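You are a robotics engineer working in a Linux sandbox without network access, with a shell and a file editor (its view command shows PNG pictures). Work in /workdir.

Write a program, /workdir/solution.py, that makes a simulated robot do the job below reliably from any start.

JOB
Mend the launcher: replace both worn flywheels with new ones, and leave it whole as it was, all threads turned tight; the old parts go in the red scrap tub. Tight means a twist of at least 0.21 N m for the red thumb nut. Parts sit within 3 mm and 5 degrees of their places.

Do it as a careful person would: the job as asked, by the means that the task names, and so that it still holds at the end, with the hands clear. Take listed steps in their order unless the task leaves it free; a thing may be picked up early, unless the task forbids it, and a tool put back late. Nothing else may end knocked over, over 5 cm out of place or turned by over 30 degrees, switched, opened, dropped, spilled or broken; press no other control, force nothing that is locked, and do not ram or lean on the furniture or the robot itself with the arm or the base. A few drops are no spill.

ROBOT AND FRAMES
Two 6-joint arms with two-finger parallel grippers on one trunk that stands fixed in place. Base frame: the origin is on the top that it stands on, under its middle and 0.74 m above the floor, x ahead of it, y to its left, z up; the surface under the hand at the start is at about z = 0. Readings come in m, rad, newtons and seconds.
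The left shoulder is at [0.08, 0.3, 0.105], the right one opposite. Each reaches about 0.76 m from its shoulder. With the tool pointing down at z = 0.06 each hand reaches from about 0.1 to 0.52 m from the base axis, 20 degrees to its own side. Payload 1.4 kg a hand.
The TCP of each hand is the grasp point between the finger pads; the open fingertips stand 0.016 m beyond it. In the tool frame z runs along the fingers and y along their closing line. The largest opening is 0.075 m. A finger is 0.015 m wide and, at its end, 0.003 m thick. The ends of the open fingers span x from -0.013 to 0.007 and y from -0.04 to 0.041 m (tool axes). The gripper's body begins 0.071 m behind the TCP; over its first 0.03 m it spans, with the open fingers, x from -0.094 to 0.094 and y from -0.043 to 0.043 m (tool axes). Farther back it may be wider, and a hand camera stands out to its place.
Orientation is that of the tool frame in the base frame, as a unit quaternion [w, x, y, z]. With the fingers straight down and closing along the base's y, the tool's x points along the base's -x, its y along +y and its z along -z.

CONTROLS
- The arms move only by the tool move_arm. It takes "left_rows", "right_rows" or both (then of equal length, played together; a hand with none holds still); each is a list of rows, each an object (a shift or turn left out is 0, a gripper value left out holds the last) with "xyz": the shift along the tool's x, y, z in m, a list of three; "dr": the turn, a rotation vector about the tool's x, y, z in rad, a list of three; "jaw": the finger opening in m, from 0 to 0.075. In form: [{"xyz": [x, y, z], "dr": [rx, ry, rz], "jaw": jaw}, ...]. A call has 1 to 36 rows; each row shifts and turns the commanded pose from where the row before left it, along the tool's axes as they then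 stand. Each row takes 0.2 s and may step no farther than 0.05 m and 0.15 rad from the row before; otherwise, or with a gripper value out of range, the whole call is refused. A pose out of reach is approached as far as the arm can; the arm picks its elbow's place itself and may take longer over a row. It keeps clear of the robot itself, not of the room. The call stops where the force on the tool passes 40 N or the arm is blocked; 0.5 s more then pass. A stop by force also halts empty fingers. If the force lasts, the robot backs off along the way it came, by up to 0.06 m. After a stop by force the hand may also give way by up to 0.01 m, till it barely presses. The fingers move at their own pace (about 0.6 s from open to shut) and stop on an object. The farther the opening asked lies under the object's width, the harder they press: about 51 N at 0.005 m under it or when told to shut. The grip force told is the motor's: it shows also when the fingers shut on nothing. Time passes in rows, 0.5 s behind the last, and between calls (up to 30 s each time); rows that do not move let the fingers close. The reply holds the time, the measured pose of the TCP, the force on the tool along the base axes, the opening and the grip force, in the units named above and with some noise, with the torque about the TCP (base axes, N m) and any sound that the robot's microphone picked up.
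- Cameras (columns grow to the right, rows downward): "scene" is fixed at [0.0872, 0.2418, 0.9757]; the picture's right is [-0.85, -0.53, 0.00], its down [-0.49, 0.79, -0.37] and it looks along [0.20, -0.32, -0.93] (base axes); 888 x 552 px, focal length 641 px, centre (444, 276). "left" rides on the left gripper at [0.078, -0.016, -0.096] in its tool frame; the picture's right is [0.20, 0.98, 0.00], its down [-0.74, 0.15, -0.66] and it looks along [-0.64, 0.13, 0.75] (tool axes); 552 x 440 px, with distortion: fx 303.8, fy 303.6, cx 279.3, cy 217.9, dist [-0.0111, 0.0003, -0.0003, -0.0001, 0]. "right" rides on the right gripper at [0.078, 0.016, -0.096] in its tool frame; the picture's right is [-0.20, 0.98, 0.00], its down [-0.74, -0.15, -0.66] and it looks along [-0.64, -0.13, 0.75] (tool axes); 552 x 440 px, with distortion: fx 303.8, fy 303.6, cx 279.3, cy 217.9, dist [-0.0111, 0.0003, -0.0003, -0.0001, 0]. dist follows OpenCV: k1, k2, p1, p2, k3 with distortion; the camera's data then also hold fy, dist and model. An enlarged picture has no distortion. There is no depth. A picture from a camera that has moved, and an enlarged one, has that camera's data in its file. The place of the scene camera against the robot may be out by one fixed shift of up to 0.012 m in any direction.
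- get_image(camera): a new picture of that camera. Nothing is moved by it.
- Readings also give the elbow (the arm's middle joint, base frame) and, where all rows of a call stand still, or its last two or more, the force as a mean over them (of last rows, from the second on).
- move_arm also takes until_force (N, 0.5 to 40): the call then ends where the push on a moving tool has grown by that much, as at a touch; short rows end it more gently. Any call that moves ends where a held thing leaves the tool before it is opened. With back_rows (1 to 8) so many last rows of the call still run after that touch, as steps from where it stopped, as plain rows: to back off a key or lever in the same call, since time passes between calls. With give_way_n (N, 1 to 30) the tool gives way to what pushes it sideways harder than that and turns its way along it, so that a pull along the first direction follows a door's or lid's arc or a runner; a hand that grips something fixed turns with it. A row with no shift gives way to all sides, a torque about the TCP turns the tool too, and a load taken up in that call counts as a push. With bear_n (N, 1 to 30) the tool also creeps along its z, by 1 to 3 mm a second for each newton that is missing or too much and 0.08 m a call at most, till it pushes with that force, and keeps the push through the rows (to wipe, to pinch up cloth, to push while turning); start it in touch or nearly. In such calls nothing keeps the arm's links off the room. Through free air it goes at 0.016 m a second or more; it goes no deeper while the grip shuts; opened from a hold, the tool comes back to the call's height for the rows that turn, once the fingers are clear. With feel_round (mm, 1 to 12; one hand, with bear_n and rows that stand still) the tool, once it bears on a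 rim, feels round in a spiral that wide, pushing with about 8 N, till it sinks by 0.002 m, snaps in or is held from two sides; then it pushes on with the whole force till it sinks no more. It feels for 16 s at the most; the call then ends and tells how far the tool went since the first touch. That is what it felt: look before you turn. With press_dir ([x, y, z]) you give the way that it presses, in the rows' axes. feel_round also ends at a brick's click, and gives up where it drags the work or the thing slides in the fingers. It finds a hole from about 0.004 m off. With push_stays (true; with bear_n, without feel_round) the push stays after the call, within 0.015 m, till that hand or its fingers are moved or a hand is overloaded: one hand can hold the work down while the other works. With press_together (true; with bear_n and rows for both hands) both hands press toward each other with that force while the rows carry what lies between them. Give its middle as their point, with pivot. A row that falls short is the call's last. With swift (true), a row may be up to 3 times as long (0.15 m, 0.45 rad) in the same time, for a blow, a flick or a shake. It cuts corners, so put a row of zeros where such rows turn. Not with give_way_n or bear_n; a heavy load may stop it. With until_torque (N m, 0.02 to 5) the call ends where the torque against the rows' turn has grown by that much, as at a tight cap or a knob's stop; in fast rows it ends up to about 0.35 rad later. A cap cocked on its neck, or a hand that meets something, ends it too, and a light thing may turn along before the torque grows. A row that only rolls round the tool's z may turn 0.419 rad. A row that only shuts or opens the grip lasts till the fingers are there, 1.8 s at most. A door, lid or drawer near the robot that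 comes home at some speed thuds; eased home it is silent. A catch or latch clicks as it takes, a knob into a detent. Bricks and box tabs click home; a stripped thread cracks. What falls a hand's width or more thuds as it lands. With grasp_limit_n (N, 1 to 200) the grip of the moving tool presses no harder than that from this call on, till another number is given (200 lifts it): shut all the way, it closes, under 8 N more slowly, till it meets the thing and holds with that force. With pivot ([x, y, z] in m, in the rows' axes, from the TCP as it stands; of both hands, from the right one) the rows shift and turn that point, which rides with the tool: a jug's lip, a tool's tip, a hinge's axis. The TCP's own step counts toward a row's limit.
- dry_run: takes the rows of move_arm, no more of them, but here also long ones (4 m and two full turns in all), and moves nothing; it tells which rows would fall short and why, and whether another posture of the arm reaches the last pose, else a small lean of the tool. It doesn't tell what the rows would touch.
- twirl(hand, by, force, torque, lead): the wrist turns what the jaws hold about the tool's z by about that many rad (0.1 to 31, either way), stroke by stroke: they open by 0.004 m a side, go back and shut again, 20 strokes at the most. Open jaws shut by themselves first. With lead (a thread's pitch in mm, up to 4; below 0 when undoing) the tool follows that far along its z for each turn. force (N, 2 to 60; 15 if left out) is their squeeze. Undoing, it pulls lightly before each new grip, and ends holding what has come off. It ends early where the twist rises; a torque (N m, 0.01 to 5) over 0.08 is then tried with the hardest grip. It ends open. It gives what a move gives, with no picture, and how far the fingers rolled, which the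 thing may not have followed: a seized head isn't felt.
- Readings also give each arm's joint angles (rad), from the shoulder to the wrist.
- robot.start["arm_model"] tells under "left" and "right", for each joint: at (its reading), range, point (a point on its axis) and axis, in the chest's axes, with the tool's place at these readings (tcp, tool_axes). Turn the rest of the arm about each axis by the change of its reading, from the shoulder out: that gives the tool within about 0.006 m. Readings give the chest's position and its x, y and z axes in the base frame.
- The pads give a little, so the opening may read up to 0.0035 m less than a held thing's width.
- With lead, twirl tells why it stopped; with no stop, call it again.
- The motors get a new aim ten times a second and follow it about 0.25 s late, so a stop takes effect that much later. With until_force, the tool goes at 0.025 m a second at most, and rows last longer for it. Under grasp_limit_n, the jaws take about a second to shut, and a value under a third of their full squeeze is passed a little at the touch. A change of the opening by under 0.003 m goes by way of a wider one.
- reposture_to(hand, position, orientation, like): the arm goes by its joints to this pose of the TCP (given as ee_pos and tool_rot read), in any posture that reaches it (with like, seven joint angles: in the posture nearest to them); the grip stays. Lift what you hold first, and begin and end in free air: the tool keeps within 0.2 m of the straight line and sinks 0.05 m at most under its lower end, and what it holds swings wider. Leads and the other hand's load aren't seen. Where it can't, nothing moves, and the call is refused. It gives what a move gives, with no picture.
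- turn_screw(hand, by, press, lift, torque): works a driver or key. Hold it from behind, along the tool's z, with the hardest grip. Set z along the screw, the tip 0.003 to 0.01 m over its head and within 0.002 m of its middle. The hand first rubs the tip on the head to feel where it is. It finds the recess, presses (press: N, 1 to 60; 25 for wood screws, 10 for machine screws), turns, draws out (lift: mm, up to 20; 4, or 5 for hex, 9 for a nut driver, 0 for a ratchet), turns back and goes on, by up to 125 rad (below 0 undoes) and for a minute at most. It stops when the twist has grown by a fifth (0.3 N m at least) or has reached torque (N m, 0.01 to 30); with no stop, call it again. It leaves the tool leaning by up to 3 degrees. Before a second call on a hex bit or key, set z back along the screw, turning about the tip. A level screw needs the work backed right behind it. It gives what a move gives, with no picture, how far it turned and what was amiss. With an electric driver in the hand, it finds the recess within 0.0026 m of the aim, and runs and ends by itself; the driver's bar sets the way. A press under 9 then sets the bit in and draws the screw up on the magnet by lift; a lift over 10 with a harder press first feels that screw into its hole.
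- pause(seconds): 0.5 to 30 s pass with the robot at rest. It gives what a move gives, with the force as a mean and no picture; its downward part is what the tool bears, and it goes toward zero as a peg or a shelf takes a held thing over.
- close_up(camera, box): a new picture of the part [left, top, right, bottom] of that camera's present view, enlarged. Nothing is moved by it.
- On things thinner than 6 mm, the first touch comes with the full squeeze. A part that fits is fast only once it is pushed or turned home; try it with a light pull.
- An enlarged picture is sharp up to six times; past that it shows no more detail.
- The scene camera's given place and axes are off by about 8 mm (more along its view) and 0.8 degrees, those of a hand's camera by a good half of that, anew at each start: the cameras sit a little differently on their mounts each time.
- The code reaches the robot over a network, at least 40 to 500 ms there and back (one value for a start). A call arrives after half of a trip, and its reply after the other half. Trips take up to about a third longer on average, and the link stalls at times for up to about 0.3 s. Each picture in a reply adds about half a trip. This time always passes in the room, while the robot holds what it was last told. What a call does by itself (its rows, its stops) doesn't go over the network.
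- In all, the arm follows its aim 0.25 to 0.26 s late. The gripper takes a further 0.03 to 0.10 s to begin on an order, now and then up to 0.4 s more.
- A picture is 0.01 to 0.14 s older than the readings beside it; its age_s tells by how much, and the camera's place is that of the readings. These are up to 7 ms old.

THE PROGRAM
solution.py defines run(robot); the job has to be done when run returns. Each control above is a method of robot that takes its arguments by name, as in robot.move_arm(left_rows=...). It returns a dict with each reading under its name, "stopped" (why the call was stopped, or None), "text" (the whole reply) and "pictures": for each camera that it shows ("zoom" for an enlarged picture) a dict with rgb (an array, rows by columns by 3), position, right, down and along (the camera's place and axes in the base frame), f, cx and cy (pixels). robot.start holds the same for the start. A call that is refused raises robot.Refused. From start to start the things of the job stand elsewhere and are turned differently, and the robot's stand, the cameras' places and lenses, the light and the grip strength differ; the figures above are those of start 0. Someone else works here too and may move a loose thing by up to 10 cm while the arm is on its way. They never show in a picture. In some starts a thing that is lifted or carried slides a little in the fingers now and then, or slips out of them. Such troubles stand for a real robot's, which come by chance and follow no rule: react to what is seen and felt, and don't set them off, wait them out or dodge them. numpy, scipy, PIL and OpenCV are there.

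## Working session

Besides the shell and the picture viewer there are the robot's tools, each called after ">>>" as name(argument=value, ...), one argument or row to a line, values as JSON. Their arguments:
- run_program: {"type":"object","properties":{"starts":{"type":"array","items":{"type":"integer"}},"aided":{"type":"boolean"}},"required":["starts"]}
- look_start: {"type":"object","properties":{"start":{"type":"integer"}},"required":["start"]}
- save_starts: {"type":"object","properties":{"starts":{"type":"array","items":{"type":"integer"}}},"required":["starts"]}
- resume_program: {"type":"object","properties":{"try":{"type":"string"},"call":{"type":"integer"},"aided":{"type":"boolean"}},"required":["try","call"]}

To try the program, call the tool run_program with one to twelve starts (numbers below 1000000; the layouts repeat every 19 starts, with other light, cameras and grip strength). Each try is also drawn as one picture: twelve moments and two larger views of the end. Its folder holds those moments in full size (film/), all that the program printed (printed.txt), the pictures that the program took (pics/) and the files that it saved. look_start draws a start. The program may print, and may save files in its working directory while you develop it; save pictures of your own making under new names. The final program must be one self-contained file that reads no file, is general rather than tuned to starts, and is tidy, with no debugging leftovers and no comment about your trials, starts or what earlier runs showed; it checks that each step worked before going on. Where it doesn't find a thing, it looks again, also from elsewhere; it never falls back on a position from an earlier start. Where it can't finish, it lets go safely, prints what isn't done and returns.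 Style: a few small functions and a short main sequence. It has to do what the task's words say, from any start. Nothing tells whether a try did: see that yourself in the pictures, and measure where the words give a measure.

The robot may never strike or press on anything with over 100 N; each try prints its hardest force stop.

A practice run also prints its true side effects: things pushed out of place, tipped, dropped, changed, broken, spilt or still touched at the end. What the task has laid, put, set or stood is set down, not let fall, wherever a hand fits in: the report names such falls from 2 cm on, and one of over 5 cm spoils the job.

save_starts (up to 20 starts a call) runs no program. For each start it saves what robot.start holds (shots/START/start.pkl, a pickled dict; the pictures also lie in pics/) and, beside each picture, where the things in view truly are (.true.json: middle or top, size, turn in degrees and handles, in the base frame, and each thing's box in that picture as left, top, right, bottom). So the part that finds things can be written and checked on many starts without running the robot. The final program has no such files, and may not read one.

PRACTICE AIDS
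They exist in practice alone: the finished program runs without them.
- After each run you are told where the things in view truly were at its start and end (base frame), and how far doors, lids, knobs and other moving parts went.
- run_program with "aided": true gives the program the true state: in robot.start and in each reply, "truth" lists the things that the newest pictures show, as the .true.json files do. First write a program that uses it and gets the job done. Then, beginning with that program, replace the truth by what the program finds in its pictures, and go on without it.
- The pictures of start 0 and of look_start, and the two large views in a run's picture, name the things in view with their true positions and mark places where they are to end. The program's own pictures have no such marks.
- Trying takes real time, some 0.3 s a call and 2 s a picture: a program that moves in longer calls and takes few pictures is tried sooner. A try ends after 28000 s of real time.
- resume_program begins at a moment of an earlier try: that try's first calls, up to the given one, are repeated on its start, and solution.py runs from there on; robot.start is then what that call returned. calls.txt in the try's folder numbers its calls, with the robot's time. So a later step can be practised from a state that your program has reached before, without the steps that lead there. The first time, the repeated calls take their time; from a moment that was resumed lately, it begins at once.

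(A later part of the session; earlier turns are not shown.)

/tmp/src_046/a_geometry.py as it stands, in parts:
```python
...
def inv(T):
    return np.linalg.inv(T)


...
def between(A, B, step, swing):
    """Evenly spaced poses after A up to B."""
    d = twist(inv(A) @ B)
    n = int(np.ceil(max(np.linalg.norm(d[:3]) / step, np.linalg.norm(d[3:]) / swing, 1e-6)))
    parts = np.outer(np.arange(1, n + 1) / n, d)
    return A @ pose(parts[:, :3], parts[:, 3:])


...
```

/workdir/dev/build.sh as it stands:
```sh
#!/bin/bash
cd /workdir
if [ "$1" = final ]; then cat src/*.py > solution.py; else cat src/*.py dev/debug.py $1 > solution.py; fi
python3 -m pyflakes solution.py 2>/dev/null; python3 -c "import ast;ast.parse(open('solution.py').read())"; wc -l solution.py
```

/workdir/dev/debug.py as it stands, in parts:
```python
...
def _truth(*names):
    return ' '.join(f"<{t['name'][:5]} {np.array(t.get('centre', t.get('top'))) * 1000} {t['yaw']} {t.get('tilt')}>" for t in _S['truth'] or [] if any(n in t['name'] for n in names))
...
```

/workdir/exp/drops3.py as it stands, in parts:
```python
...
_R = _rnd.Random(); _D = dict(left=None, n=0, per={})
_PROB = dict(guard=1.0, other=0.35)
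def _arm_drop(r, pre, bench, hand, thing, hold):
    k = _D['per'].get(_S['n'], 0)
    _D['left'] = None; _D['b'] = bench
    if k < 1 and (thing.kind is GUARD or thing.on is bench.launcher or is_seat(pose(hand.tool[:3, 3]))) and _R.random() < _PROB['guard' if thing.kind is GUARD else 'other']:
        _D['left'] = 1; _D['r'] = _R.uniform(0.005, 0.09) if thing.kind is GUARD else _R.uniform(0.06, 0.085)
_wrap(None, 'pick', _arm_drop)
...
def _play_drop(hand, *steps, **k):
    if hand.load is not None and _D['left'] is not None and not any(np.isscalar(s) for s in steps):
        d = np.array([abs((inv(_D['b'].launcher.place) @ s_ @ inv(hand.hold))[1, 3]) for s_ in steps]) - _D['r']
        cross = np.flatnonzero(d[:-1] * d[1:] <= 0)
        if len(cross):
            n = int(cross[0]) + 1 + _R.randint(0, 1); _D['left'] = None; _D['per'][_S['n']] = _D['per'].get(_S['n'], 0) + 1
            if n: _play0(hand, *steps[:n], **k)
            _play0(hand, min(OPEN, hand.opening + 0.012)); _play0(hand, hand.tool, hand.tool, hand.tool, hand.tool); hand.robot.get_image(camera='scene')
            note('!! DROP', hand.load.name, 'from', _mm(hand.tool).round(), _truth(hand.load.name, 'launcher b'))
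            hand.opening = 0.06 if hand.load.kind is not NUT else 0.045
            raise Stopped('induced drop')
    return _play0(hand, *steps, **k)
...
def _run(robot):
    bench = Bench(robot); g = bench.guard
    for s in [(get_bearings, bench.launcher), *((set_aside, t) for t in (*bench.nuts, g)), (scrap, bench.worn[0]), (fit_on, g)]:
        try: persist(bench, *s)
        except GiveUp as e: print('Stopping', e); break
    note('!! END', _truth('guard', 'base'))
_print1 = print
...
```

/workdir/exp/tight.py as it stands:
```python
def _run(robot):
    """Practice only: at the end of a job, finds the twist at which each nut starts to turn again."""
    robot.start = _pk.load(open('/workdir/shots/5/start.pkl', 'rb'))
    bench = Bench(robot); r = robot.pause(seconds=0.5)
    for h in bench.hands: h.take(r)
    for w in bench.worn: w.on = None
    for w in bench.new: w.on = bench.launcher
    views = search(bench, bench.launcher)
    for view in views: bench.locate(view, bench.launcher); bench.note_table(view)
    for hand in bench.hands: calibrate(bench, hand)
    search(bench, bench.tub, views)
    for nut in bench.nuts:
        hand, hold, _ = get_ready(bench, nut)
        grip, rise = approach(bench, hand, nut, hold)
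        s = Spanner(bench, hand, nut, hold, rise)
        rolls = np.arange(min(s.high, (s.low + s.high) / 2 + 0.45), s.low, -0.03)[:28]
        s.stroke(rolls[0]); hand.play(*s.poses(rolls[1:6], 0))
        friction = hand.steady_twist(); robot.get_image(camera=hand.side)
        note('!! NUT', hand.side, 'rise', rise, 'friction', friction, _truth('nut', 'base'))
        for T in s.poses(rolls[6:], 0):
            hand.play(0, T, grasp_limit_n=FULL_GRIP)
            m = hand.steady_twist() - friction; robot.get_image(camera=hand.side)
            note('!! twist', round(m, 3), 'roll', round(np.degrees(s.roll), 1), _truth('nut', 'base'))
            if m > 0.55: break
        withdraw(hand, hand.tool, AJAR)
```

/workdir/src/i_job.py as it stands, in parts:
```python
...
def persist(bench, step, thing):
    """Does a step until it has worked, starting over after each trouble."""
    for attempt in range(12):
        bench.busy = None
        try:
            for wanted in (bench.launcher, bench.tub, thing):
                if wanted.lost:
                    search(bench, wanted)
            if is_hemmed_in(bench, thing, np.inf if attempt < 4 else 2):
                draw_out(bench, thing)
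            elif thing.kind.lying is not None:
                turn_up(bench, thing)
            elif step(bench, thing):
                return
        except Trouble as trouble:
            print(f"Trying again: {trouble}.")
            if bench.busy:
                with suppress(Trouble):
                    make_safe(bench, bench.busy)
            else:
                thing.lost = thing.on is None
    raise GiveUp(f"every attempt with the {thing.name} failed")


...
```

```bash
cd /workdir; python3 - <<'E'
s=open('exp/drops3.py').read()
s=s.replace("other=0.35","other=1.0").replace("_R.uniform(0.06, 0.085)","_R.uniform(-0.005, 0.02)")
s=s.replace("d = np.array([abs((inv(_D['b'].launcher.place) @ s_ @ inv(hand.hold))[1, 3]) for s_ in steps]) - _D['r']",
 "steps = [T for a, b in zip((hand.tool, *steps), steps) for T in between(a, b, 0.015, 0.14)]\n        d = np.array([max(abs((inv(_D['b'].launcher.place) @ s_ @ inv(hand.hold))[:2, 3]) - (0.13, 0.06)) for s_ in steps]) - _D['r']")
s=s.replace("*((set_aside, t) for t in (*bench.nuts, g)), (scrap, bench.worn[0]), (fit_on, g)]","*((set_aside, t) for t in bench.nuts)]")
s=s.replace("_truth('guard', 'base')","_truth('nut', 'base')")
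open('exp/drops4.py','w').write(s)
E
grep -n "def between" -A12 src/a_*.py; dev/build.sh exp/drops4.py
```

```text
105:def between(A, B, step, swing):
106-    """Evenly spaced poses after A up to B."""
107-    d = twist(inv(A) @ B)
108-    n = int(np.ceil(max(np.linalg.norm(d[:3]) / step, np.linalg.norm(d[3:]) / swing, 1e-6)))
109-    parts = np.outer(np.arange(1, n + 1) / n, d)
110-    return A @ pose(parts[:, :3], parts[:, 3:])
111-
112-
113-# ---------------------------------------------------------------- arm kinematics
114-
115-class Arm:
116-    """Base turn, three parallel hinges and two wrist joints whose axes cross."""
117-    JOINTS = [0, 1, 3, 4, 5, 6]
1727 solution.py
```

>>> run_program(
  starts=[20,39,40,42,50,48,41,44,47,49,52,56],
  aided=true,
)

```text
start 20: the program ran to its end; ended at 805 s after 369 calls; force stops 0; side effects: none; picture: runs/047_start20/film.png
truly, at the start (base frame, m): launcher base middle [0.406, 0.108, 0.062], turned -98.0 degrees; wheel guard middle [0.406, 0.108, 0.104], turned -98.0 degrees; new flywheel middle [0.276, 0.355, 0.01], turned 54.0 degrees; new flywheel middle [0.379, 0.312, 0.01], turned 33.0 degrees; red thumb nut middle [0.422, 0.217, 0.115], turned -98.0 degrees; red thumb nut middle [0.39, -0.001, 0.115], turned -98.0 degrees; worn flywheel middle [0.413, 0.158, 0.069], turned -98.0 degrees; worn flywheel middle [0.398, 0.058, 0.069], turned -98.0 degrees; red scrap tub top [0.332, -0.145, 0.004], turned -90.0 degrees; drum gear middle [0.422, -0.305, 0.018], turned -79.0 degrees; double gear middle [0.337, -0.315, 0.01], turned -73.0 degrees; double gear middle [0.412, -0.395, 0.01], turned -56.0 degrees; crank pinion middle [0.332, -0.4, 0.028], turned -90.0 degrees;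 scrap tub middle [0.332, -0.145, 0.018], turned -90.0 degrees; bearing bridge middle [0.402, -0.6, 0.016], turned -90.0 degrees; bridge rest middle [0.402, -0.6, 0.006], turned -90.0 degrees
truly, at the end (base frame, m): launcher base middle [0.406, 0.107, 0.062], turned -98.0 degrees; wheel guard middle [0.406, 0.107, 0.104], turned -98.0 degrees; new flywheel middle [0.276, 0.355, 0.01], turned 54.0 degrees; new flywheel middle [0.379, 0.312, 0.01], turned 33.0 degrees; red thumb nut middle [0.422, 0.216, 0.115], turned -98.0 degrees; red thumb nut middle [0.216, 0.03, 0.015], turned -60.0 degrees; worn flywheel middle [0.399, 0.056, 0.069], turned -98.0 degrees; red scrap tub top [0.332, -0.145, 0.004], turned -90.0 degrees; steel axle middle [0.252, -0.41, 0.035], turned -90.0 degrees; steel axle middle [0.252, -0.38, 0.035], turned -90.0 degrees; axle block middle [0.252, -0.365, 0.011], turned -90.0 degrees; scrap tub middle [0.332, -0.145, 0.018], turned -90.0 degrees; crank pinion middle [0.332, -0.4, 0.028], turned -90.0 degrees; double gear middle [0.412, -0.395, 0.01], turned -56.0 degrees; bearing bridge middle [0.402, -0.6, 0.016], turned -90.0 degrees; bridge rest middle [0.402, -0.6, 0.006], turned -90.0 degrees

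start 39: the program ran to its end; ended at 826 s after 359 calls; force stops 0; side effects: bl guard is still touched; picture: runs/047_start39/film.png
truly, at the start (base frame, m): launcher base middle [0.406, 0.108, 0.062], turned -98.0 degrees; wheel guard middle [0.406, 0.108, 0.104], turned -98.0 degrees; new flywheel middle [0.276, 0.355, 0.01], turned 54.0 degrees; new flywheel middle [0.379, 0.312, 0.01], turned 33.0 degrees; red thumb nut middle [0.422, 0.217, 0.115], turned -98.0 degrees; red thumb nut middle [0.39, -0.001, 0.115], turned -98.0 degrees; worn flywheel middle [0.413, 0.158, 0.069], turned -98.0 degrees; worn flywheel middle [0.398, 0.058, 0.069], turned -98.0 degrees; red scrap tub top [0.332, -0.145, 0.004], turned -90.0 degrees; drum gear middle [0.422, -0.305, 0.018], turned -79.0 degrees; double gear middle [0.337, -0.315, 0.01], turned -73.0 degrees; double gear middle [0.412, -0.395, 0.01], turned -56.0 degrees; crank pinion middle [0.332, -0.4, 0.028], turned -90.0 degrees; scrap tub middle [0.332, -0.145, 0.018], turned -90.0 degrees; bearing bridge middle [0.402, -0.6, 0.016], turned -90.0 degrees; bridge rest middle [0.402, -0.6, 0.006], turned -90.0 degrees
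truly, at the end (base frame, m): launcher base middle [0.406, 0.107, 0.062], turned -98.0 degrees; wheel guard middle [0.406, 0.107, 0.104], turned -98.0 degrees; red thumb nut middle [0.422, 0.216, 0.115], turned -98.0 degrees; red thumb nut middle [0.219, 0.022, 0.015], turned -60.0 degrees; worn flywheel middle [0.399, 0.057, 0.069], turned -98.0 degrees; red scrap tub top [0.332, -0.145, 0.004], turned -90.0 degrees; steel axle middle [0.252, -0.41, 0.035], turned -90.0 degrees; steel axle middle [0.252, -0.38, 0.035], turned -90.0 degrees; scrap tub middle [0.332, -0.145, 0.018], turned -90.0 degrees; axle block middle [0.252, -0.365, 0.011], turned -90.0 degrees; crank pinion middle [0.332, -0.4, 0.028], turned -90.0 degrees; double gear middle [0.337, -0.315, 0.01], turned -73.0 degrees; double gear middle [0.412, -0.395, 0.01], turned -56.0 degrees; bearing bridge middle [0.402, -0.6, 0.016], turned -90.0 degrees; bridge rest middle [0.402, -0.6, 0.006], turned -90.0 degrees; drum gear middle [0.422, -0.305, 0.018], turned -79.0 degrees

start 40: the program ran to its end; ended at 964 s after 441 calls; force stops 0; side effects: none; picture: runs/047_start40/film.png
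truly, at the start (base frame, m): launcher base middle [0.288, -0.002, 0.062], turned -133.0 degrees; wheel guard middle [0.288, -0.002, 0.104], turned -133.0 degrees; new flywheel middle [0.223, 0.22, 0.01], turned 49.0 degrees; new flywheel middle [0.341, 0.22, 0.01], turned -100.0 degrees; red thumb nut middle [0.364, 0.078, 0.115], turned -133.0 degrees; red thumb nut middle [0.213, -0.082, 0.115], turned -133.0 degrees; worn flywheel middle [0.324, 0.035, 0.069], turned -133.0 degrees; worn flywheel middle [0.253, -0.039, 0.069], turned -133.0 degrees; red scrap tub top [0.332, -0.245, 0.004], turned -90.0 degrees; scrap tub middle [0.332, -0.245, 0.018], turned -90.0 degrees; drum gear middle [0.422, -0.405, 0.018], turned -79.0 degrees; double gear middle [0.337, -0.415, 0.01], turned -73.0 degrees; double gear middle [0.412, -0.495, 0.01], turned -56.0 degrees; launcher leaflet middle [0.61, -0.141, 0.133], turned -92.0 degrees; bearing bridge middle [0.402, -0.7, 0.016], turned -90.0 degrees; bridge rest middle [0.402, -0.7, 0.006], turned -90.0 degrees
truly, at the end (base frame, m): launcher base middle [0.289, -0.002, 0.062], turned -134.0 degrees; wheel guard middle [0.288, -0.002, 0.104], turned -133.0 degrees; new flywheel middle [0.223, 0.22, 0.01], turned 49.0 degrees; new flywheel middle [0.341, 0.22, 0.01], turned -100.0 degrees; red thumb nut middle [0.441, 0.241, 0.007], turned -152.0 degrees; red thumb nut middle [0.333, -0.109, 0.007], turned -38.0 degrees; worn flywheel middle [0.324, 0.035, 0.069], turned -134.0 degrees; worn flywheel middle [0.254, -0.039, 0.069], turned -134.0 degrees; red scrap tub top [0.332, -0.245, 0.004], turned -90.0 degrees; steel axle middle [0.252, -0.45, 0.035], turned -90.0 degrees; steel axle middle [0.252, -0.48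, 0.035], turned -90.0 degrees; steel axle middle [0.252, -0.42, 0.035], turned -90.0 degrees; steel axle middle [0.252, -0.51, 0.035], turned -90.0 degrees; axle block middle [0.252, -0.465, 0.011], turned -90.0 degrees; crank pinion middle [0.332, -0.5, 0.028], turned -90.0 degrees; double gear middle [0.337, -0.415, 0.01], turned -73.0 degrees

start 42: the program ran to its end; ended at 2001 s after 905 calls; force stops 0; side effects: none; picture: runs/047_start42/film.png
truly, at the start (base frame, m): launcher base middle [0.226, 0.075, 0.062], turned -87.0 degrees; wheel guard middle [0.226, 0.075, 0.104], turned -87.0 degrees; new flywheel middle [0.364, -0.034, 0.01], turned 74.0 degrees; new flywheel middle [0.361, 0.072, 0.01], turned -40.0 degrees; red thumb nut middle [0.221, 0.185, 0.115], turned -87.0 degrees; red thumb nut middle [0.231, -0.035, 0.115], turned -87.0 degrees; worn flywheel middle [0.224, 0.126, 0.069], turned -87.0 degrees; worn flywheel middle [0.228, 0.024, 0.069], turned -87.0 degrees; red scrap tub top [0.282, -0.195, 0.004], turned -90.0 degrees; drum gear middle [0.372, -0.355, 0.018], turned -79.0 degrees; double gear middle [0.287, -0.365, 0.01], turned -73.0 degrees; scrap tub middle [0.282, -0.195, 0.018], turned -90.0 degrees; double gear middle [0.362, -0.445, 0.01], turned -56.0 degrees; steel axle middle [0.202, -0.43, 0.035], turned -90.0 degrees; axle block middle [0.202, -0.415, 0.011], turned -90.0 degrees; steel axle middle [0.202, -0.46, 0.035], turned -90.0 degrees
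truly, at the end (base frame, m): launcher base middle [0.227, 0.075, 0.062], turned -87.0 degrees; wheel guard middle [0.227, 0.075, 0.104], turned -87.0 degrees; new flywheel middle [0.364, -0.034, 0.01], turned 74.0 degrees; new flywheel middle [0.361, 0.072, 0.01], turned -40.0 degrees; red thumb nut middle [0.216, 0.161, 0.02], turned -113.0 degrees; red thumb nut middle [0.166, -0.125, 0.007], turned 11.0 degrees; worn flywheel middle [0.224, 0.126, 0.069], turned -87.0 degrees; worn flywheel middle [0.23, 0.024, 0.069], turned -87.0 degrees; red scrap tub top [0.282, -0.195, 0.004], turned -90.0 degrees; scrap tub middle [0.282, -0.195, 0.018], turned -90.0 degrees; steel axle middle [0.202, -0.37, 0.035], turned -90.0 degrees; steel axle middle [0.202, -0.4, 0.035], turned -90.0 degrees; double gear middle [0.287, -0.365, 0.01], turned -73.0 degrees; launcher leaflet middle [0.584, -0.056, 0.133], turned -96.0 degrees; steel axle middle [0.202, -0.43, 0.035], turned -90.0 degrees; axle block middle [0.202, -0.415, 0.011], turned -90.0 degrees

start 50: the program ran to its end; ended at 1302 s after 509 calls; force stops 3, the hardest at 40 N; side effects: none; picture: runs/047_start50/film.png
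truly, at the start (base frame, m): launcher base middle [0.3, -0.076, 0.062], turned -31.0 degrees; wheel guard middle [0.3, -0.076, 0.104], turned -31.0 degrees; new flywheel middle [0.158, 0.156, 0.01], turned -126.0 degrees; new flywheel middle [0.401, 0.118, 0.01], turned 122.0 degrees; red thumb nut middle [0.205, -0.019, 0.115], turned -31.0 degrees; red thumb nut middle [0.394, -0.132, 0.115], turned -31.0 degrees; worn flywheel middle [0.256, -0.05, 0.069], turned -31.0 degrees; worn flywheel middle [0.344, -0.102, 0.069], turned -31.0 degrees; red scrap tub top [0.332, -0.345, 0.004], turned -90.0 degrees; scrap tub middle [0.332, -0.345, 0.018], turned -90.0 degrees; launcher leaflet middle [0.574, -0.221, 0.133], turned -88.0 degrees; drum gear middle [0.422, -0.505, 0.018], turned -79.0 degrees; double gear middle [0.337, -0.515, 0.01], turned -73.0 degrees; double gear middle [0.412, -0.595, 0.01], turned -56.0 degrees; crank pinion middle [0.332, -0.6, 0.028], turned -90.0 degrees
truly, at the end (base frame, m): launcher base middle [0.3, -0.077, 0.062], turned -31.0 degrees; wheel guard middle [0.3, -0.077, 0.104], turned -31.0 degrees; new flywheel middle [0.158, 0.156, 0.01], turned -126.0 degrees; new flywheel middle [0.401, 0.118, 0.01], turned 122.0 degrees; red thumb nut middle [0.206, -0.02, 0.115], turned -31.0 degrees; red thumb nut middle [0.406, -0.185, 0.015], turned 89.0 degrees; worn flywheel middle [0.256, -0.05, 0.069], turned -31.0 degrees; worn flywheel middle [0.343, -0.103, 0.069], turned -31.0 degrees; red scrap tub top [0.332, -0.345, 0.004], turned -90.0 degrees; scrap tub middle [0.332, -0.345, 0.018], turned -90.0 degrees; launcher leaflet middle [0.574, -0.221, 0.133], turned -88.0 degrees; drum gear middle [0.422, -0.505, 0.018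], turned -79.0 degrees; double gear middle [0.337, -0.515, 0.01], turned -73.0 degrees; double gear middle [0.412, -0.595, 0.01], turned -56.0 degrees; crank pinion middle [0.332, -0.6, 0.028], turned -90.0 degrees

start 48: the program ran to its end; ended at 1176 s after 560 calls; force stops 0; side effects: none; picture: runs/047_start48/film.png
truly, at the start (base frame, m): launcher base middle [0.227, -0.011, 0.062], turned -108.0 degrees; wheel guard middle [0.227, -0.011, 0.104], turned -108.0 degrees; new flywheel middle [0.414, -0.063, 0.01], turned -63.0 degrees; new flywheel middle [0.203, 0.217, 0.01], turned 124.0 degrees; red thumb nut middle [0.26, 0.093, 0.115], turned -108.0 degrees; red thumb nut middle [0.193, -0.116, 0.115], turned -108.0 degrees; red scrap tub top [0.332, -0.245, 0.004], turned -90.0 degrees; scrap tub middle [0.332, -0.245, 0.018], turned -90.0 degrees; drum gear middle [0.422, -0.405, 0.018], turned -79.0 degrees; double gear middle [0.337, -0.415, 0.01], turned -73.0 degrees; double gear middle [0.412, -0.495, 0.01], turned -56.0 degrees; launcher leaflet middle [0.599, -0.12, 0.133], turned -97.0 degrees; bearing bridge middle [0.402, -0.7, 0.016], turned -90.0 degrees; bridge rest middle [0.402, -0.7, 0.006], turned -90.0 degrees; gearbox leaflet middle [0.596, -0.7, 0.133], turned -90.0 degrees
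truly, at the end (base frame, m): launcher base middle [0.227, -0.011, 0.062], turned -108.0 degrees; wheel guard middle [0.227, -0.011, 0.104], turned -108.0 degrees; new flywheel middle [0.414, -0.063, 0.01], turned -63.0 degrees; new flywheel middle [0.203, 0.217, 0.01], turned 124.0 degrees; red thumb nut middle [0.391, 0.079, 0.007], turned 33.0 degrees; red thumb nut middle [0.313, -0.123, 0.007], turned 3.0 degrees; worn flywheel middle [0.242, 0.038, 0.069], turned -108.0 degrees; worn flywheel middle [0.211, -0.059, 0.069], turned -108.0 degrees; red scrap tub top [0.332, -0.245, 0.004], turned -90.0 degrees; steel axle middle [0.252, -0.45, 0.035], turned -90.0 degrees; steel axle middle [0.252, -0.48, 0.035], turned -90.0 degrees; steel axle middle [0.252, -0.42, 0.035], turned -90.0 degrees; steel axle middle [0.252, -0.51, 0.035], turned -90.0 degrees; axle block middle [0.252, -0.465, 0.011], turned -90.0 degrees; crank pinion middle [0.332, -0.5, 0.028], turned -90.0 degrees; double gear middle [0.337, -0.415, 0.01], turned -73.0 degrees

start 41: the program ran to its end; ended at 669 s after 285 calls; force stops 0; side effects: none; picture: runs/047_start41/film.png
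truly, at the start (base frame, m): launcher base middle [0.382, -0.302, 0.062], turned -82.0 degrees; wheel guard middle [0.382, -0.302, 0.104], turned -82.0 degrees; new flywheel middle [0.196, -0.118, 0.01], turned -171.0 degrees; red thumb nut middle [0.366, -0.193, 0.115], turned -82.0 degrees; red thumb nut middle [0.398, -0.411, 0.115], turned -82.0 degrees; worn flywheel middle [0.375, -0.252, 0.069], turned -82.0 degrees; worn flywheel middle [0.39, -0.353, 0.069], turned -82.0 degrees; red scrap tub top [0.332, -0.545, 0.004], turned -90.0 degrees; launcher leaflet middle [0.601, -0.247, 0.133], turned -93.0 degrees; scrap tub middle [0.332, -0.545, 0.018], turned -90.0 degrees; drum gear middle [0.422, -0.705, 0.018], turned -79.0 degrees; double gear middle [0.337, -0.715, 0.01], turned -73.0 degrees
truly, at the end (base frame, m): launcher base middle [0.384, -0.303, 0.062], turned -81.0 degrees; wheel guard middle [0.384, -0.304, 0.104], turned -81.0 degrees; new flywheel middle [0.196, -0.118, 0.01], turned -171.0 degrees; new flywheel middle [0.424, -0.047, 0.01], turned 70.0 degrees; red thumb nut middle [0.343, -0.124, 0.007], turned 4.0 degrees; red thumb nut middle [0.217, -0.472, 0.007], turned -42.0 degrees; worn flywheel middle [0.376, -0.252, 0.069], turned -81.0 degrees; worn flywheel middle [0.392, -0.353, 0.069], turned -81.0 degrees; red scrap tub top [0.332, -0.545, 0.004], turned -90.0 degrees; scrap tub middle [0.332, -0.545, 0.018], turned -90.0 degrees; launcher leaflet middle [0.601, -0.247, 0.133], turned -93.0 degrees; steel axle middle [0.252, -0.72, 0.035], turned -90.0 degrees; steel axle middle [0.252, -0.75, 0.035], turned -90.0 degrees; double gear middle [0.337, -0.715, 0.01], turned -73.0 degrees; axle block middle [0.252,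 -0.765, 0.011], turned -90.0 degrees; steel axle middle [0.252, -0.78, 0.035], turned -90.0 degrees

start 44: the program ran to its end; ended at 2531 s after 1061 calls; force stops 0; side effects: none; picture: runs/047_start44/film.png
truly, at the start (base frame, m): launcher base middle [0.291, 0.057, 0.062], turned -99.0 degrees; wheel guard middle [0.291, 0.057, 0.104], turned -99.0 degrees; new flywheel middle [0.382, 0.289, 0.01], turned -155.0 degrees; new flywheel middle [0.427, 0.113, 0.01], turned -167.0 degrees; red thumb nut middle [0.308, 0.165, 0.115], turned -99.0 degrees; red thumb nut middle [0.275, -0.052, 0.115], turned -99.0 degrees; worn flywheel middle [0.299, 0.107, 0.069], turned -99.0 degrees; worn flywheel middle [0.284, 0.006, 0.069], turned -99.0 degrees; red scrap tub top [0.332, -0.145, 0.004], turned -90.0 degrees; drum gear middle [0.422, -0.305, 0.018], turned -79.0 degrees; double gear middle [0.337, -0.315, 0.01], turned -73.0 degrees; double gear middle [0.412, -0.395, 0.01], turned -56.0 degrees; crank pinion middle [0.332, -0.4, 0.028], turned -90.0 degrees; steel axle middle [0.252, -0.32, 0.035], turned -90.0 degrees; steel axle middle [0.252, -0.35, 0.035], turned -90.0 degrees; steel axle middle [0.252, -0.38, 0.035], turned -90.0 degrees
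truly, at the end (base frame, m): launcher base middle [0.292, 0.056, 0.062], turned -99.0 degrees; wheel guard middle [0.292, 0.056, 0.104], turned -99.0 degrees; new flywheel middle [0.382, 0.289, 0.01], turned -155.0 degrees; new flywheel middle [0.427, 0.113, 0.01], turned -167.0 degrees; red thumb nut middle [0.266, 0.251, 0.007], turned 50.0 degrees; red thumb nut middle [0.191, -0.123, 0.007], turned 81.0 degrees; worn flywheel middle [0.299, 0.107, 0.069], turned -99.0 degrees; worn flywheel middle [0.284, 0.006, 0.069], turned -99.0 degrees; red scrap tub top [0.332, -0.145, 0.004], turned -90.0 degrees; steel axle middle [0.252, -0.41, 0.035], turned -90.0 degrees; steel axle middle [0.252, -0.38, 0.035], turned -90.0 degrees; steel axle middle [0.252, -0.35, 0.035], turned -90.0 degrees; axle block middle [0.252, -0.365, 0.011], turned -90.0 degrees; steel axle middle [0.252, -0.32, 0.035], turned -90.0 degrees; crank pinion middle [0.332, -0.4, 0.028], turned -90.0 degrees; double gear middle [0.337, -0.315, 0.01], turned -73.0 degrees

start 47: the program ran to its end; ended at 846 s after 394 calls; force stops 1, the hardest at 44 N; side effects: none; picture: runs/047_start47/film.png
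truly, at the start (base frame, m): launcher base middle [0.262, 0.085, 0.062], turned -58.0 degrees; wheel guard middle [0.262, 0.085, 0.104], turned -58.0 degrees; new flywheel middle [0.425, 0.238, 0.01], turned -1.0 degrees; new flywheel middle [0.437, 0.358, 0.01], turned -97.0 degrees; red thumb nut middle [0.204, 0.178, 0.115], turned -58.0 degrees; red thumb nut middle [0.32, -0.008, 0.115], turned -58.0 degrees; worn flywheel middle [0.235, 0.128, 0.069], turned -58.0 degrees; worn flywheel middle [0.289, 0.042, 0.069], turned -58.0 degrees; red scrap tub top [0.332, -0.145, 0.004], turned -90.0 degrees; drum gear middle [0.422, -0.305, 0.018], turned -79.0 degrees; double gear middle [0.337, -0.315, 0.01], turned -73.0 degrees; double gear middle [0.412, -0.395, 0.01], turned -56.0 degrees; crank pinion middle [0.332, -0.4, 0.028], turned -90.0 degrees; scrap tub middle [0.332, -0.145, 0.018], turned -90.0 degrees; launcher leaflet middle [0.593, 0.128, 0.133], turned -91.0 degrees; bearing bridge middle [0.402, -0.6, 0.016], turned -90.0 degrees
truly, at the end (base frame, m): launcher base middle [0.252, 0.063, 0.062], turned -56.0 degrees; wheel guard middle [0.253, 0.063, 0.104], turned -56.0 degrees; new flywheel middle [0.425, 0.238, 0.01], turned -1.0 degrees; new flywheel middle [0.437, 0.358, 0.01], turned -97.0 degrees; red thumb nut middle [0.154, 0.115, 0.02], turned 78.0 degrees; red thumb nut middle [0.113, -0.122, 0.007], turned 174.0 degrees; worn flywheel middle [0.224, 0.105, 0.069], turned -56.0 degrees; worn flywheel middle [0.281, 0.021, 0.069], turned -56.0 degrees; steel axle middle [0.252, -0.41, 0.035], turned -90.0 degrees; steel axle middle [0.252, -0.38, 0.035], turned -90.0 degrees; axle block middle [0.252, -0.365, 0.011], turned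 -90.0 degrees; crank pinion middle [0.332, -0.4, 0.028], turned -90.0 degrees; double gear middle [0.412, -0.395, 0.01], turned -56.0 degrees; bearing bridge middle [0.402, -0.6, 0.016], turned -90.0 degrees; scrap tub middle [0.332, -0.145, 0.018], turned -90.0 degrees; bridge rest middle [0.402, -0.6, 0.006], turned -90.0 degrees

start 49: the program ran to its end; ended at 1077 s after 484 calls; force stops 0; side effects: none; picture: runs/047_start49/film.png
truly, at the start (base frame, m): launcher base middle [0.373, 0.072, 0.062], turned -73.0 degrees; wheel guard middle [0.373, 0.072, 0.104], turned -73.0 degrees; new flywheel middle [0.283, 0.308, 0.01], turned 115.0 degrees; new flywheel middle [0.449, 0.279, 0.01], turned 156.0 degrees; red thumb nut middle [0.341, 0.178, 0.115], turned -73.0 degrees; red thumb nut middle [0.405, -0.033, 0.115], turned -73.0 degrees; worn flywheel middle [0.359, 0.121, 0.069], turned -73.0 degrees; worn flywheel middle [0.388, 0.024, 0.069], turned -73.0 degrees; red scrap tub top [0.332, -0.145, 0.004], turned -90.0 degrees; drum gear middle [0.422, -0.305, 0.018], turned -79.0 degrees; double gear middle [0.337, -0.315, 0.01], turned -73.0 degrees; double gear middle [0.412, -0.395, 0.01], turned -56.0 degrees; crank pinion middle [0.332, -0.4, 0.028], turned -90.0 degrees; steel axle middle [0.252, -0.32, 0.035], turned -90.0 degrees; steel axle middle [0.252, -0.35, 0.035], turned -90.0 degrees; axle block middle [0.252, -0.365, 0.011], turned -90.0 degrees
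truly, at the end (base frame, m): launcher base middle [0.375, 0.073, 0.062], turned -73.0 degrees; wheel guard middle [0.376, 0.073, 0.104], turned -73.0 degrees; new flywheel middle [0.283, 0.308, 0.01], turned 115.0 degrees; new flywheel middle [0.449, 0.279, 0.01], turned 156.0 degrees; red thumb nut middle [0.376, 0.325, 0.007], turned -12.0 degrees; red thumb nut middle [0.273, 0.0, 0.007], turned -4.0 degrees; worn flywheel middle [0.361, 0.122, 0.069], turned -73.0 degrees; worn flywheel middle [0.39, 0.025, 0.069], turned -73.0 degrees; red scrap tub top [0.332, -0.145, 0.004], turned -90.0 degrees; steel axle middle [0.252, -0.41, 0.035], turned -90.0 degrees; steel axle middle [0.252, -0.38, 0.035], turned -90.0 degrees; steel axle middle [0.252, -0.35, 0.035], turned -90.0 degrees; axle block middle [0.252, -0.365, 0.011], turned -90.0 degrees; steel axle middle [0.252, -0.32, 0.035], turned -90.0 degrees; crank pinion middle [0.332, -0.4, 0.028], turned -90.0 degrees; double gear middle [0.337, -0.315, 0.01], turned -73.0 degrees

start 52: the program ran to its end; ended at 1841 s after 839 calls; force stops 0; side effects: none; picture: runs/047_start52/film.png
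truly, at the start (base frame, m): launcher base middle [0.276, 0.068, 0.062], turned -68.0 degrees; wheel guard middle [0.276, 0.068, 0.104], turned -68.0 degrees; new flywheel middle [0.44, 0.016, 0.01], turned 0.0 degrees; new flywheel middle [0.3, 0.3, 0.01], turned -56.0 degrees; red thumb nut middle [0.235, 0.17, 0.115], turned -68.0 degrees; red thumb nut middle [0.317, -0.034, 0.115], turned -68.0 degrees; worn flywheel middle [0.257, 0.115, 0.069], turned -68.0 degrees; worn flywheel middle [0.295, 0.021, 0.069], turned -68.0 degrees; red scrap tub top [0.332, -0.245, 0.004], turned -90.0 degrees; scrap tub middle [0.332, -0.245, 0.018], turned -90.0 degrees; drum gear middle [0.422, -0.405, 0.018], turned -79.0 degrees; double gear middle [0.337, -0.415, 0.01], turned -73.0 degrees; steel axle middle [0.252, -0.42, 0.035], turned -90.0 degrees; steel axle middle [0.252, -0.45, 0.035], turned -90.0 degrees; double gear middle [0.412, -0.495, 0.01], turned -56.0 degrees; crank pinion middle [0.332, -0.5, 0.028], turned -90.0 degrees
truly, at the end (base frame, m): launcher base middle [0.277, 0.069, 0.062], turned -68.0 degrees; wheel guard middle [0.277, 0.069, 0.104], turned -68.0 degrees; new flywheel middle [0.44, 0.016, 0.01], turned 0.0 degrees; new flywheel middle [0.3, 0.3, 0.01], turned -56.0 degrees; red thumb nut middle [0.122, 0.135, 0.007], turned 79.0 degrees; red thumb nut middle [0.174, -0.071, 0.007], turned 88.0 degrees; worn flywheel middle [0.258, 0.117, 0.069], turned -68.0 degrees; worn flywheel middle [0.296, 0.022, 0.069], turned -68.0 degrees; red scrap tub top [0.332, -0.245, 0.004], turned -90.0 degrees; steel axle middle [0.252, -0.45, 0.035], turned -90.0 degrees; steel axle middle [0.252, -0.48, 0.035], turned -90.0 degrees; steel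 axle middle [0.252, -0.42, 0.035], turned -90.0 degrees; steel axle middle [0.252, -0.51, 0.035], turned -90.0 degrees; axle block middle [0.252, -0.465, 0.011], turned -90.0 degrees; crank pinion middle [0.332, -0.5, 0.028], turned -90.0 degrees; double gear middle [0.337, -0.415, 0.01], turned -73.0 degrees

start 56: the program ran to its end; ended at 1167 s after 546 calls; force stops 0; side effects: none; picture: runs/047_start56/film.png
truly, at the start (base frame, m): launcher base middle [0.263, 0.056, 0.062], turned -124.0 degrees; wheel guard middle [0.263, 0.056, 0.104], turned -124.0 degrees; new flywheel middle [0.045, 0.152, 0.01], turned 111.0 degrees; new flywheel middle [0.18, 0.312, 0.01], turned -82.0 degrees; red thumb nut middle [0.324, 0.148, 0.115], turned -124.0 degrees; red thumb nut middle [0.201, -0.035, 0.115], turned -124.0 degrees; worn flywheel middle [0.291, 0.099, 0.069], turned -124.0 degrees; worn flywheel middle [0.234, 0.014, 0.069], turned -124.0 degrees; red scrap tub top [0.282, -0.195, 0.004], turned -90.0 degrees; drum gear middle [0.372, -0.355, 0.018], turned -79.0 degrees; double gear middle [0.287, -0.365, 0.01], turned -73.0 degrees; scrap tub middle [0.282, -0.195, 0.018], turned -90.0 degrees; double gear middle [0.362, -0.445, 0.01], turned -56.0 degrees; crank pinion middle [0.282, -0.45, 0.028], turned -90.0 degrees; steel axle middle [0.202, -0.37, 0.035], turned -90.0 degrees; axle block middle [0.202, -0.415, 0.011], turned -90.0 degrees
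truly, at the end (base frame, m): launcher base middle [0.263, 0.056, 0.062], turned -124.0 degrees; wheel guard middle [0.263, 0.056, 0.104], turned -124.0 degrees; new flywheel middle [0.045, 0.152, 0.01], turned 111.0 degrees; new flywheel middle [0.18, 0.312, 0.01], turned -82.0 degrees; red thumb nut middle [0.324, 0.148, 0.115], turned -124.0 degrees; red thumb nut middle [0.186, -0.058, 0.015], turned -4.0 degrees; worn flywheel middle [0.291, 0.099, 0.069], turned -124.0 degrees; worn flywheel middle [0.234, 0.014, 0.069], turned -124.0 degrees; red scrap tub top [0.282, -0.195, 0.004], turned -90.0 degrees; steel axle middle [0.202, -0.46, 0.035], turned -90.0 degrees; steel axle middle [0.202, -0.43, 0.035], turned -90.0 degrees; steel axle middle [0.202, -0.4, 0.035], turned -90.0 degrees; steel axle middle [0.202, -0.37, 0.035], turned -90.0 degrees; axle block middle [0.202, -0.415, 0.011], turned -90.0 degrees; crank pinion middle [0.282, -0.45, 0.028], turned -90.0 degrees; double gear middle [0.287, -0.365, 0.01], turned -73.0 degrees
```

```bash
cd /workdir; for s in 20 39 50 56 42 47 44 52; do echo == $s; grep -E '!!' runs/047_start$s/notes.txt | sed 's/{[^}]*}//; s/Trying again: //; s/thumb nut/nut/g; s/<launc[^>]*>//' | grep -v 'induced\|END' | cut -c1-120 | awk '{k=$0; sub(/^\[[0-9 ]*\] /,"",k); if (k==p) {n++} else {if(n) print "   x" n+1; n=0; print}; p=k}' | head -22; done
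```

```text
== 20
[113 312] !! DROP nut from [333.   7. 189.]  <red t [422. 216. 115.] -99.0 0> <red t [285.  24.   7.] 155.0 180>
[156 378] !! FIND nut True posture 2  [285.  18.   3.] 115 0 None
[215 508] !! FIND nut True posture 1  [272.  31.   0.] 0 0 None
[274 629] !! FIND nut True posture 1  [217.  28.   1.] 26 0 None
[284 677] !! the left hand does not get to its place.
[298 698] !! the left hand was stopped (stopped in row 5 (left hand): the arm was blocked (forearm on something outside)
[310 717] !! the left hand does not get to its place.
[314 723] !! the left hand was stopped (stopped in row 7 (left hand): the arm was blocked (forearm on something outside)
[326 741] !! the left hand does not get to its place.
   x2
[341 763] !! the left hand was stopped (stopped in row 8 (left hand): the arm was blocked (forearm on something outside)
[353 781] !! the left hand does not get to its place.
[367 802] !! the left hand was stopped (stopped in row 5 (left hand): the arm was blocked (forearm on something outside)
[369 805] !! Stopping every attempt with the nut failed
== 39
[114 322] !! DROP nut from [320.  33. 189.]  <red t [422. 217. 115.] -99.0 0> <red t [342.  35.  20.] -126.0 180>
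[157 393] !! FIND nut True posture 2  [345.  30.   9.] 0 0 None
[157 393] !! DRAG nut right tilt 0.2 [-50.   0.   0.]
[210 522] !! FIND nut True posture 1  [316.  31.  -1.] -1 0 None
[269 651] !! FIND nut True posture 1  [218.  23.  -1.] 33 0 None
[281 702] !! the left hand does not get to its place.
[291 718] !! the left hand was stopped (stopped in row 5 (left hand): the arm was blocked (forearm on something outside)
[305 740] !! the left hand does not get to its place.
[309 747] !! the left hand was stopped (stopped in row 7 (left hand): the arm was blocked (forearm on something outside)
[321 766] !! the left hand does not get to its place.
[325 773] !! the left hand was stopped (stopped in row 7 (left hand): the arm was blocked (forearm on something outside)
[339 794] !! the left hand does not get to its place.
[343 801] !! the left hand was stopped (stopped in row 8 (left hand): the arm was blocked (forearm on something outside)
[357 823] !! the left hand does not get to its place.
[359 826] !! Stopping every attempt with the nut failed
== 50
[107 308] !! DROP nut from [ 395. -206.  168.]  <red t [206. -20. 115.] -31.0 0> <red t [ 410. -178.   15.] -88.0 90>
[150 387] !! FIND nut True posture 1  [ 407. -185.   -1.] -179 0 None
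[150 387] !! DRAG nut right tilt 0.1 [ -9. -49.   0.]
[152 423] !! the right hand was stopped (stopped in row 16 (right hand): the force on the tool passed its limit at 40 N 
[154 426] !! DRAG nut right tilt 0.1 [ -9. -49.   0.]
[156 430] !! the right hand was stopped (stopped in row 5 (right hand): the force on the tool passed its limit at 40 N (
[158 432] !! DRAG nut right tilt 0.1 [ -9. -49.   0.]
[209 527] !! FIND nut True posture 1  [ 409. -184.   -3.] -179 0 None
[209 527] !! DRAG nut right tilt 0.1 [ -9. -49.   0.]
[260 655] !! FIND nut True posture 1  [ 408. -185.   -2.] -179 0 None
[260 655] !! DRAG nut right tilt 0.1 [ -9. -49.   0.]
[310 780] !! FIND nut True posture 1  [ 407. -198.   -3.] 180 0 None
[310 780] !! DRAG nut right tilt 0.1 [-25. -43.   0.]
[358 900] !! FIND nut True posture 1  [ 407. -191.   -3.] 180 0 None
[358 900] !! DRAG nut right tilt 0.1 [ -9. -49.   0.]
[408 1024] !! FIND nut True posture 1  [ 406. -199.   -4.] 179 0 None
[408 1024] !! DRAG nut right tilt 0.0 [-25. -43.   0.]
[457 1146] !! FIND nut True posture 1  [ 408. -183.   -4.] 178 0 None
[457 1146] !! no finger can get at the nut.
[497 1246] !! FIND nut True posture 1  [ 407. -184.   -4.] 177 0 None
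[497 1246] !! DRAG nut right tilt 0.1 [ -9. -49.   0.]
[499 1282] !! the right hand was stopped (stopped in row 16 (right hand): the force on the tool passed its limit at 40 N
== 56
[103 255] !! DROP nut from [185. -62. 229.]  <red t [324. 148. 115.] -124.0 0> <red t [186. -58.  15.] -4.0 137>
[146 318] !! FIND nut True posture 0  [187. -57.   1.] 0 0 None
[146 318] !! no finger can get at the nut.
[186 403] !! FIND nut True posture 0  [187. -57.   0.] 45 0 None
[186 403] !! no finger can get at the nut.
[226 488] !! FIND nut True posture 0  [187. -56.   0.] 45 0 None
[226 488] !! no finger can get at the nut.
[266 573] !! FIND nut True posture 0  [187. -57.   0.] 35 0 None
[266 573] !! no finger can get at the nut.
[306 658] !! FIND nut True posture 0  [187. -57.   0.] 45 0 None
[306 658] !! no finger can get at the nut.
[346 742] !! FIND nut True posture 0  [187. -56.  -1.] 45 0 None
[346 742] !! no finger can get at the nut.
[386 827] !! FIND nut True posture 0  [186. -56.  -1.] 45 0 None
[386 827] !! no finger can get at the nut.
[426 912] !! FIND nut True posture 0  [187. -57.   1.] 80 0 None
[426 912] !! no finger can get at the nut.
[466 997] !! FIND nut True posture 0  [187. -57.   1.] 85 0 None
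[466 997] !! no finger can get at the nut.
[506 1082] !! FIND nut True posture 0  [187. -58.   2.] 35 0 None
[506 1082] !! no finger can get at the nut.
[546 1167] !! FIND nut True posture 0  [187. -56.   0.] 45 0 None
== 42
[104 267] !! DROP nut from [226. -57. 189.]  <red t [221. 185. 115.] -87.0 0> <red t [221. -50. 115.] 95.0 0>
[147 337] !! FIND nut True posture 0  [225. -51. 107.] 150 0 None
[219 542] !! DROP nut from [242. 208. 188.]  <red t [216. 161.  20.] -113.0 0> <red t [ 166. -125.    7.] 11.0 0>
[262 607] !! FIND nut True posture 0  [544.  16.  80.] 0 0 None
[262 607] !! no finger can get at the nut.
[302 696] !! FIND nut True posture 0  [540.  16.  80.] 0 0 None
[302 696] !! DRAG nut left tilt 0.7 [ 3. 20.  0.]
[313 743] !! the nut is not where it was.
[356 810] !! FIND nut True posture 0  [223. -69.  99.] 0 16 None
[356 810] !! DRAG nut right tilt 0.1 [ 38. -32.   0.]
[367 853] !! the nut is not where it was.
[410 919] !! FIND nut False posture 0  [223. -69.  99.] 0 16 None
[450 1007] !! FIND nut True posture 0  [596.   0.  80.] 0 0 None
[450 1007] !! no finger can get at the nut.
[490 1096] !! FIND nut False posture 0  [596.   0.  80.] 0 0 None
[530 1184] !! FIND nut True posture 0  [629. -20.  60.] 0 8 None
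[530 1184] !! no finger can get at the nut.
[570 1273] !! FIND nut True posture 0  [223. -69.  99.] 0 15 None
[570 1273] !! DRAG nut right tilt 0.1 [ 38. -32.   0.]
[581 1316] !! the nut is not where it was.
[624 1382] !! FIND nut False posture 0  [223. -69.  99.] 0 15 None
[664 1470] !! FIND nut True posture 0  [629. -22.  59.] 0 9 None
== 47
[115 283] !! DROP nut from [260. -31. 187.]  <red t [204. 178. 115.] -59.0 0> <red t [  92. -134.    7.] 13.0 0>
[158 345] !! FIND nut True posture 0  [ 102. -134.   -0.] 0 0 None
[160 380] !! the left hand was stopped (stopped in row 20 (left hand): the force on the tool passed its limit at 44 N (t
[235 557] !! DROP nut from [160. 118. 189.]  <red t [154. 115.  20.] 78.0 0> <red t [ 113. -122.    7.] 174.0 0>
[278 619] !! FIND nut True posture 0  [162. 107.  17.] 0 0 None
[285 664] !! the nut is not where it was just seen.
   x11
[394 846] !! Stopping every attempt with the nut failed
== 44
[109 289] !! DROP nut from [236. -77. 191.]  <red t [308. 165. 115.] -99.0 0> <red t [ 142. -163.    7.] -174.0 180>
[152 363] !! FIND nut True posture 1  [252.   4.  80.] 180 0 None
[152 363] !! DRAG nut left tilt 0.2 [-47.  17.   0.]
[163 409] !! the nut is not where it was.
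[206 485] !! FIND nut False posture 1  [252.   4.  80.] 180 0 None
[246 581] !! FIND nut True posture 0  [646.  70.  57.] -180 9 None
[246 581] !! no finger can get at the nut.
[286 678] !! FIND nut False posture 0  [646.  70.  57.] -180 9 None
[326 774] !! FIND nut True posture 0  [646.  78.  62.] 180 7 None
[326 774] !! no finger can get at the nut.
[366 871] !! FIND nut False posture 0  [646.  78.  62.] 180 7 None
[406 967] !! FIND nut True posture 0  [643.  78.  64.] 180 7 None
[406 967] !! no finger can get at the nut.
[446 1064] !! FIND nut False posture 0  [643.  78.  64.] 180 7 None
[486 1160] !! FIND nut True posture 0  [643.  78.  63.] 180 7 None
[486 1160] !! no finger can get at the nut.
[526 1257] !! FIND nut False posture 0  [643.  78.  63.] 180 7 None
[566 1354] !! FIND nut True posture 0  [615.  85.  79.] 180 0 None
[566 1354] !! no finger can get at the nut.
[606 1450] !! FIND nut False posture 0  [615.  85.  79.] 180 0 None
[646 1547] !! FIND nut True posture 0  [600.  90.  87.] -100 5 None
[646 1547] !! DRAG nut left tilt 0.7 [-15.  13.   0.]
== 52
[119 279] !! DROP nut from [322. -52. 170.]  <red t [235. 170. 115.] -68.0 0> <red t [ 475. -141.   15.] 22.0 90>
[162 348] !! FIND nut True posture 1  [ 484. -141.  -10.] -69 0 None
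[162 348] !! DRAG nut right tilt 0.4 [-47. -17.   0.]
[213 461] !! FIND nut True posture 1  [ 447. -158.    2.] -67 0 None
[271 587] !! FIND nut True posture 1  [ 213. -135.   -2.] 125 0 None
[330 715] !! FIND nut True posture 0  [ 222. -125.   -0.] 0 0 None
[333 750] !! the nut has moved.
[400 909] !! DROP nut from [163. 140. 190.]  <red t [172. 141.  10.] -2.0 31> <red t [174. -71.   7.] 88.0 0>
[443 976] !! FIND nut True posture 1  [166. 133.  -0.] -59 0 None
[443 976] !! DRAG nut left tilt 0.0 [-50.   0.   0.]
[454 1023] !! the nut is not where it was.
[497 1090] !! FIND nut True posture 1  [167. 135.  -2.] -58 0 None
[497 1090] !! DRAG nut left tilt 0.0 [-47. -17.   0.]
[508 1137] !! the nut is not where it was.
[551 1204] !! FIND nut True posture 1  [166. 138.  -4.] -60 0 None
[551 1204] !! DRAG nut left tilt 0.2 [-47. -17.   0.]
[562 1252] !! the nut is not where it was.
[605 1319] !! FIND nut True posture 1  [166. 135.  -1.] -59 0 None
[605 1319] !! DRAG nut left tilt 0.1 [-47. -17.   0.]
[616 1366] !! the nut is not where it was.
[659 1433] !! FIND nut True posture 1  [166. 133.   0.] -58 0 None
[659 1433] !! DRAG nut left tilt 0.0 [-50.   0.   0.]
```

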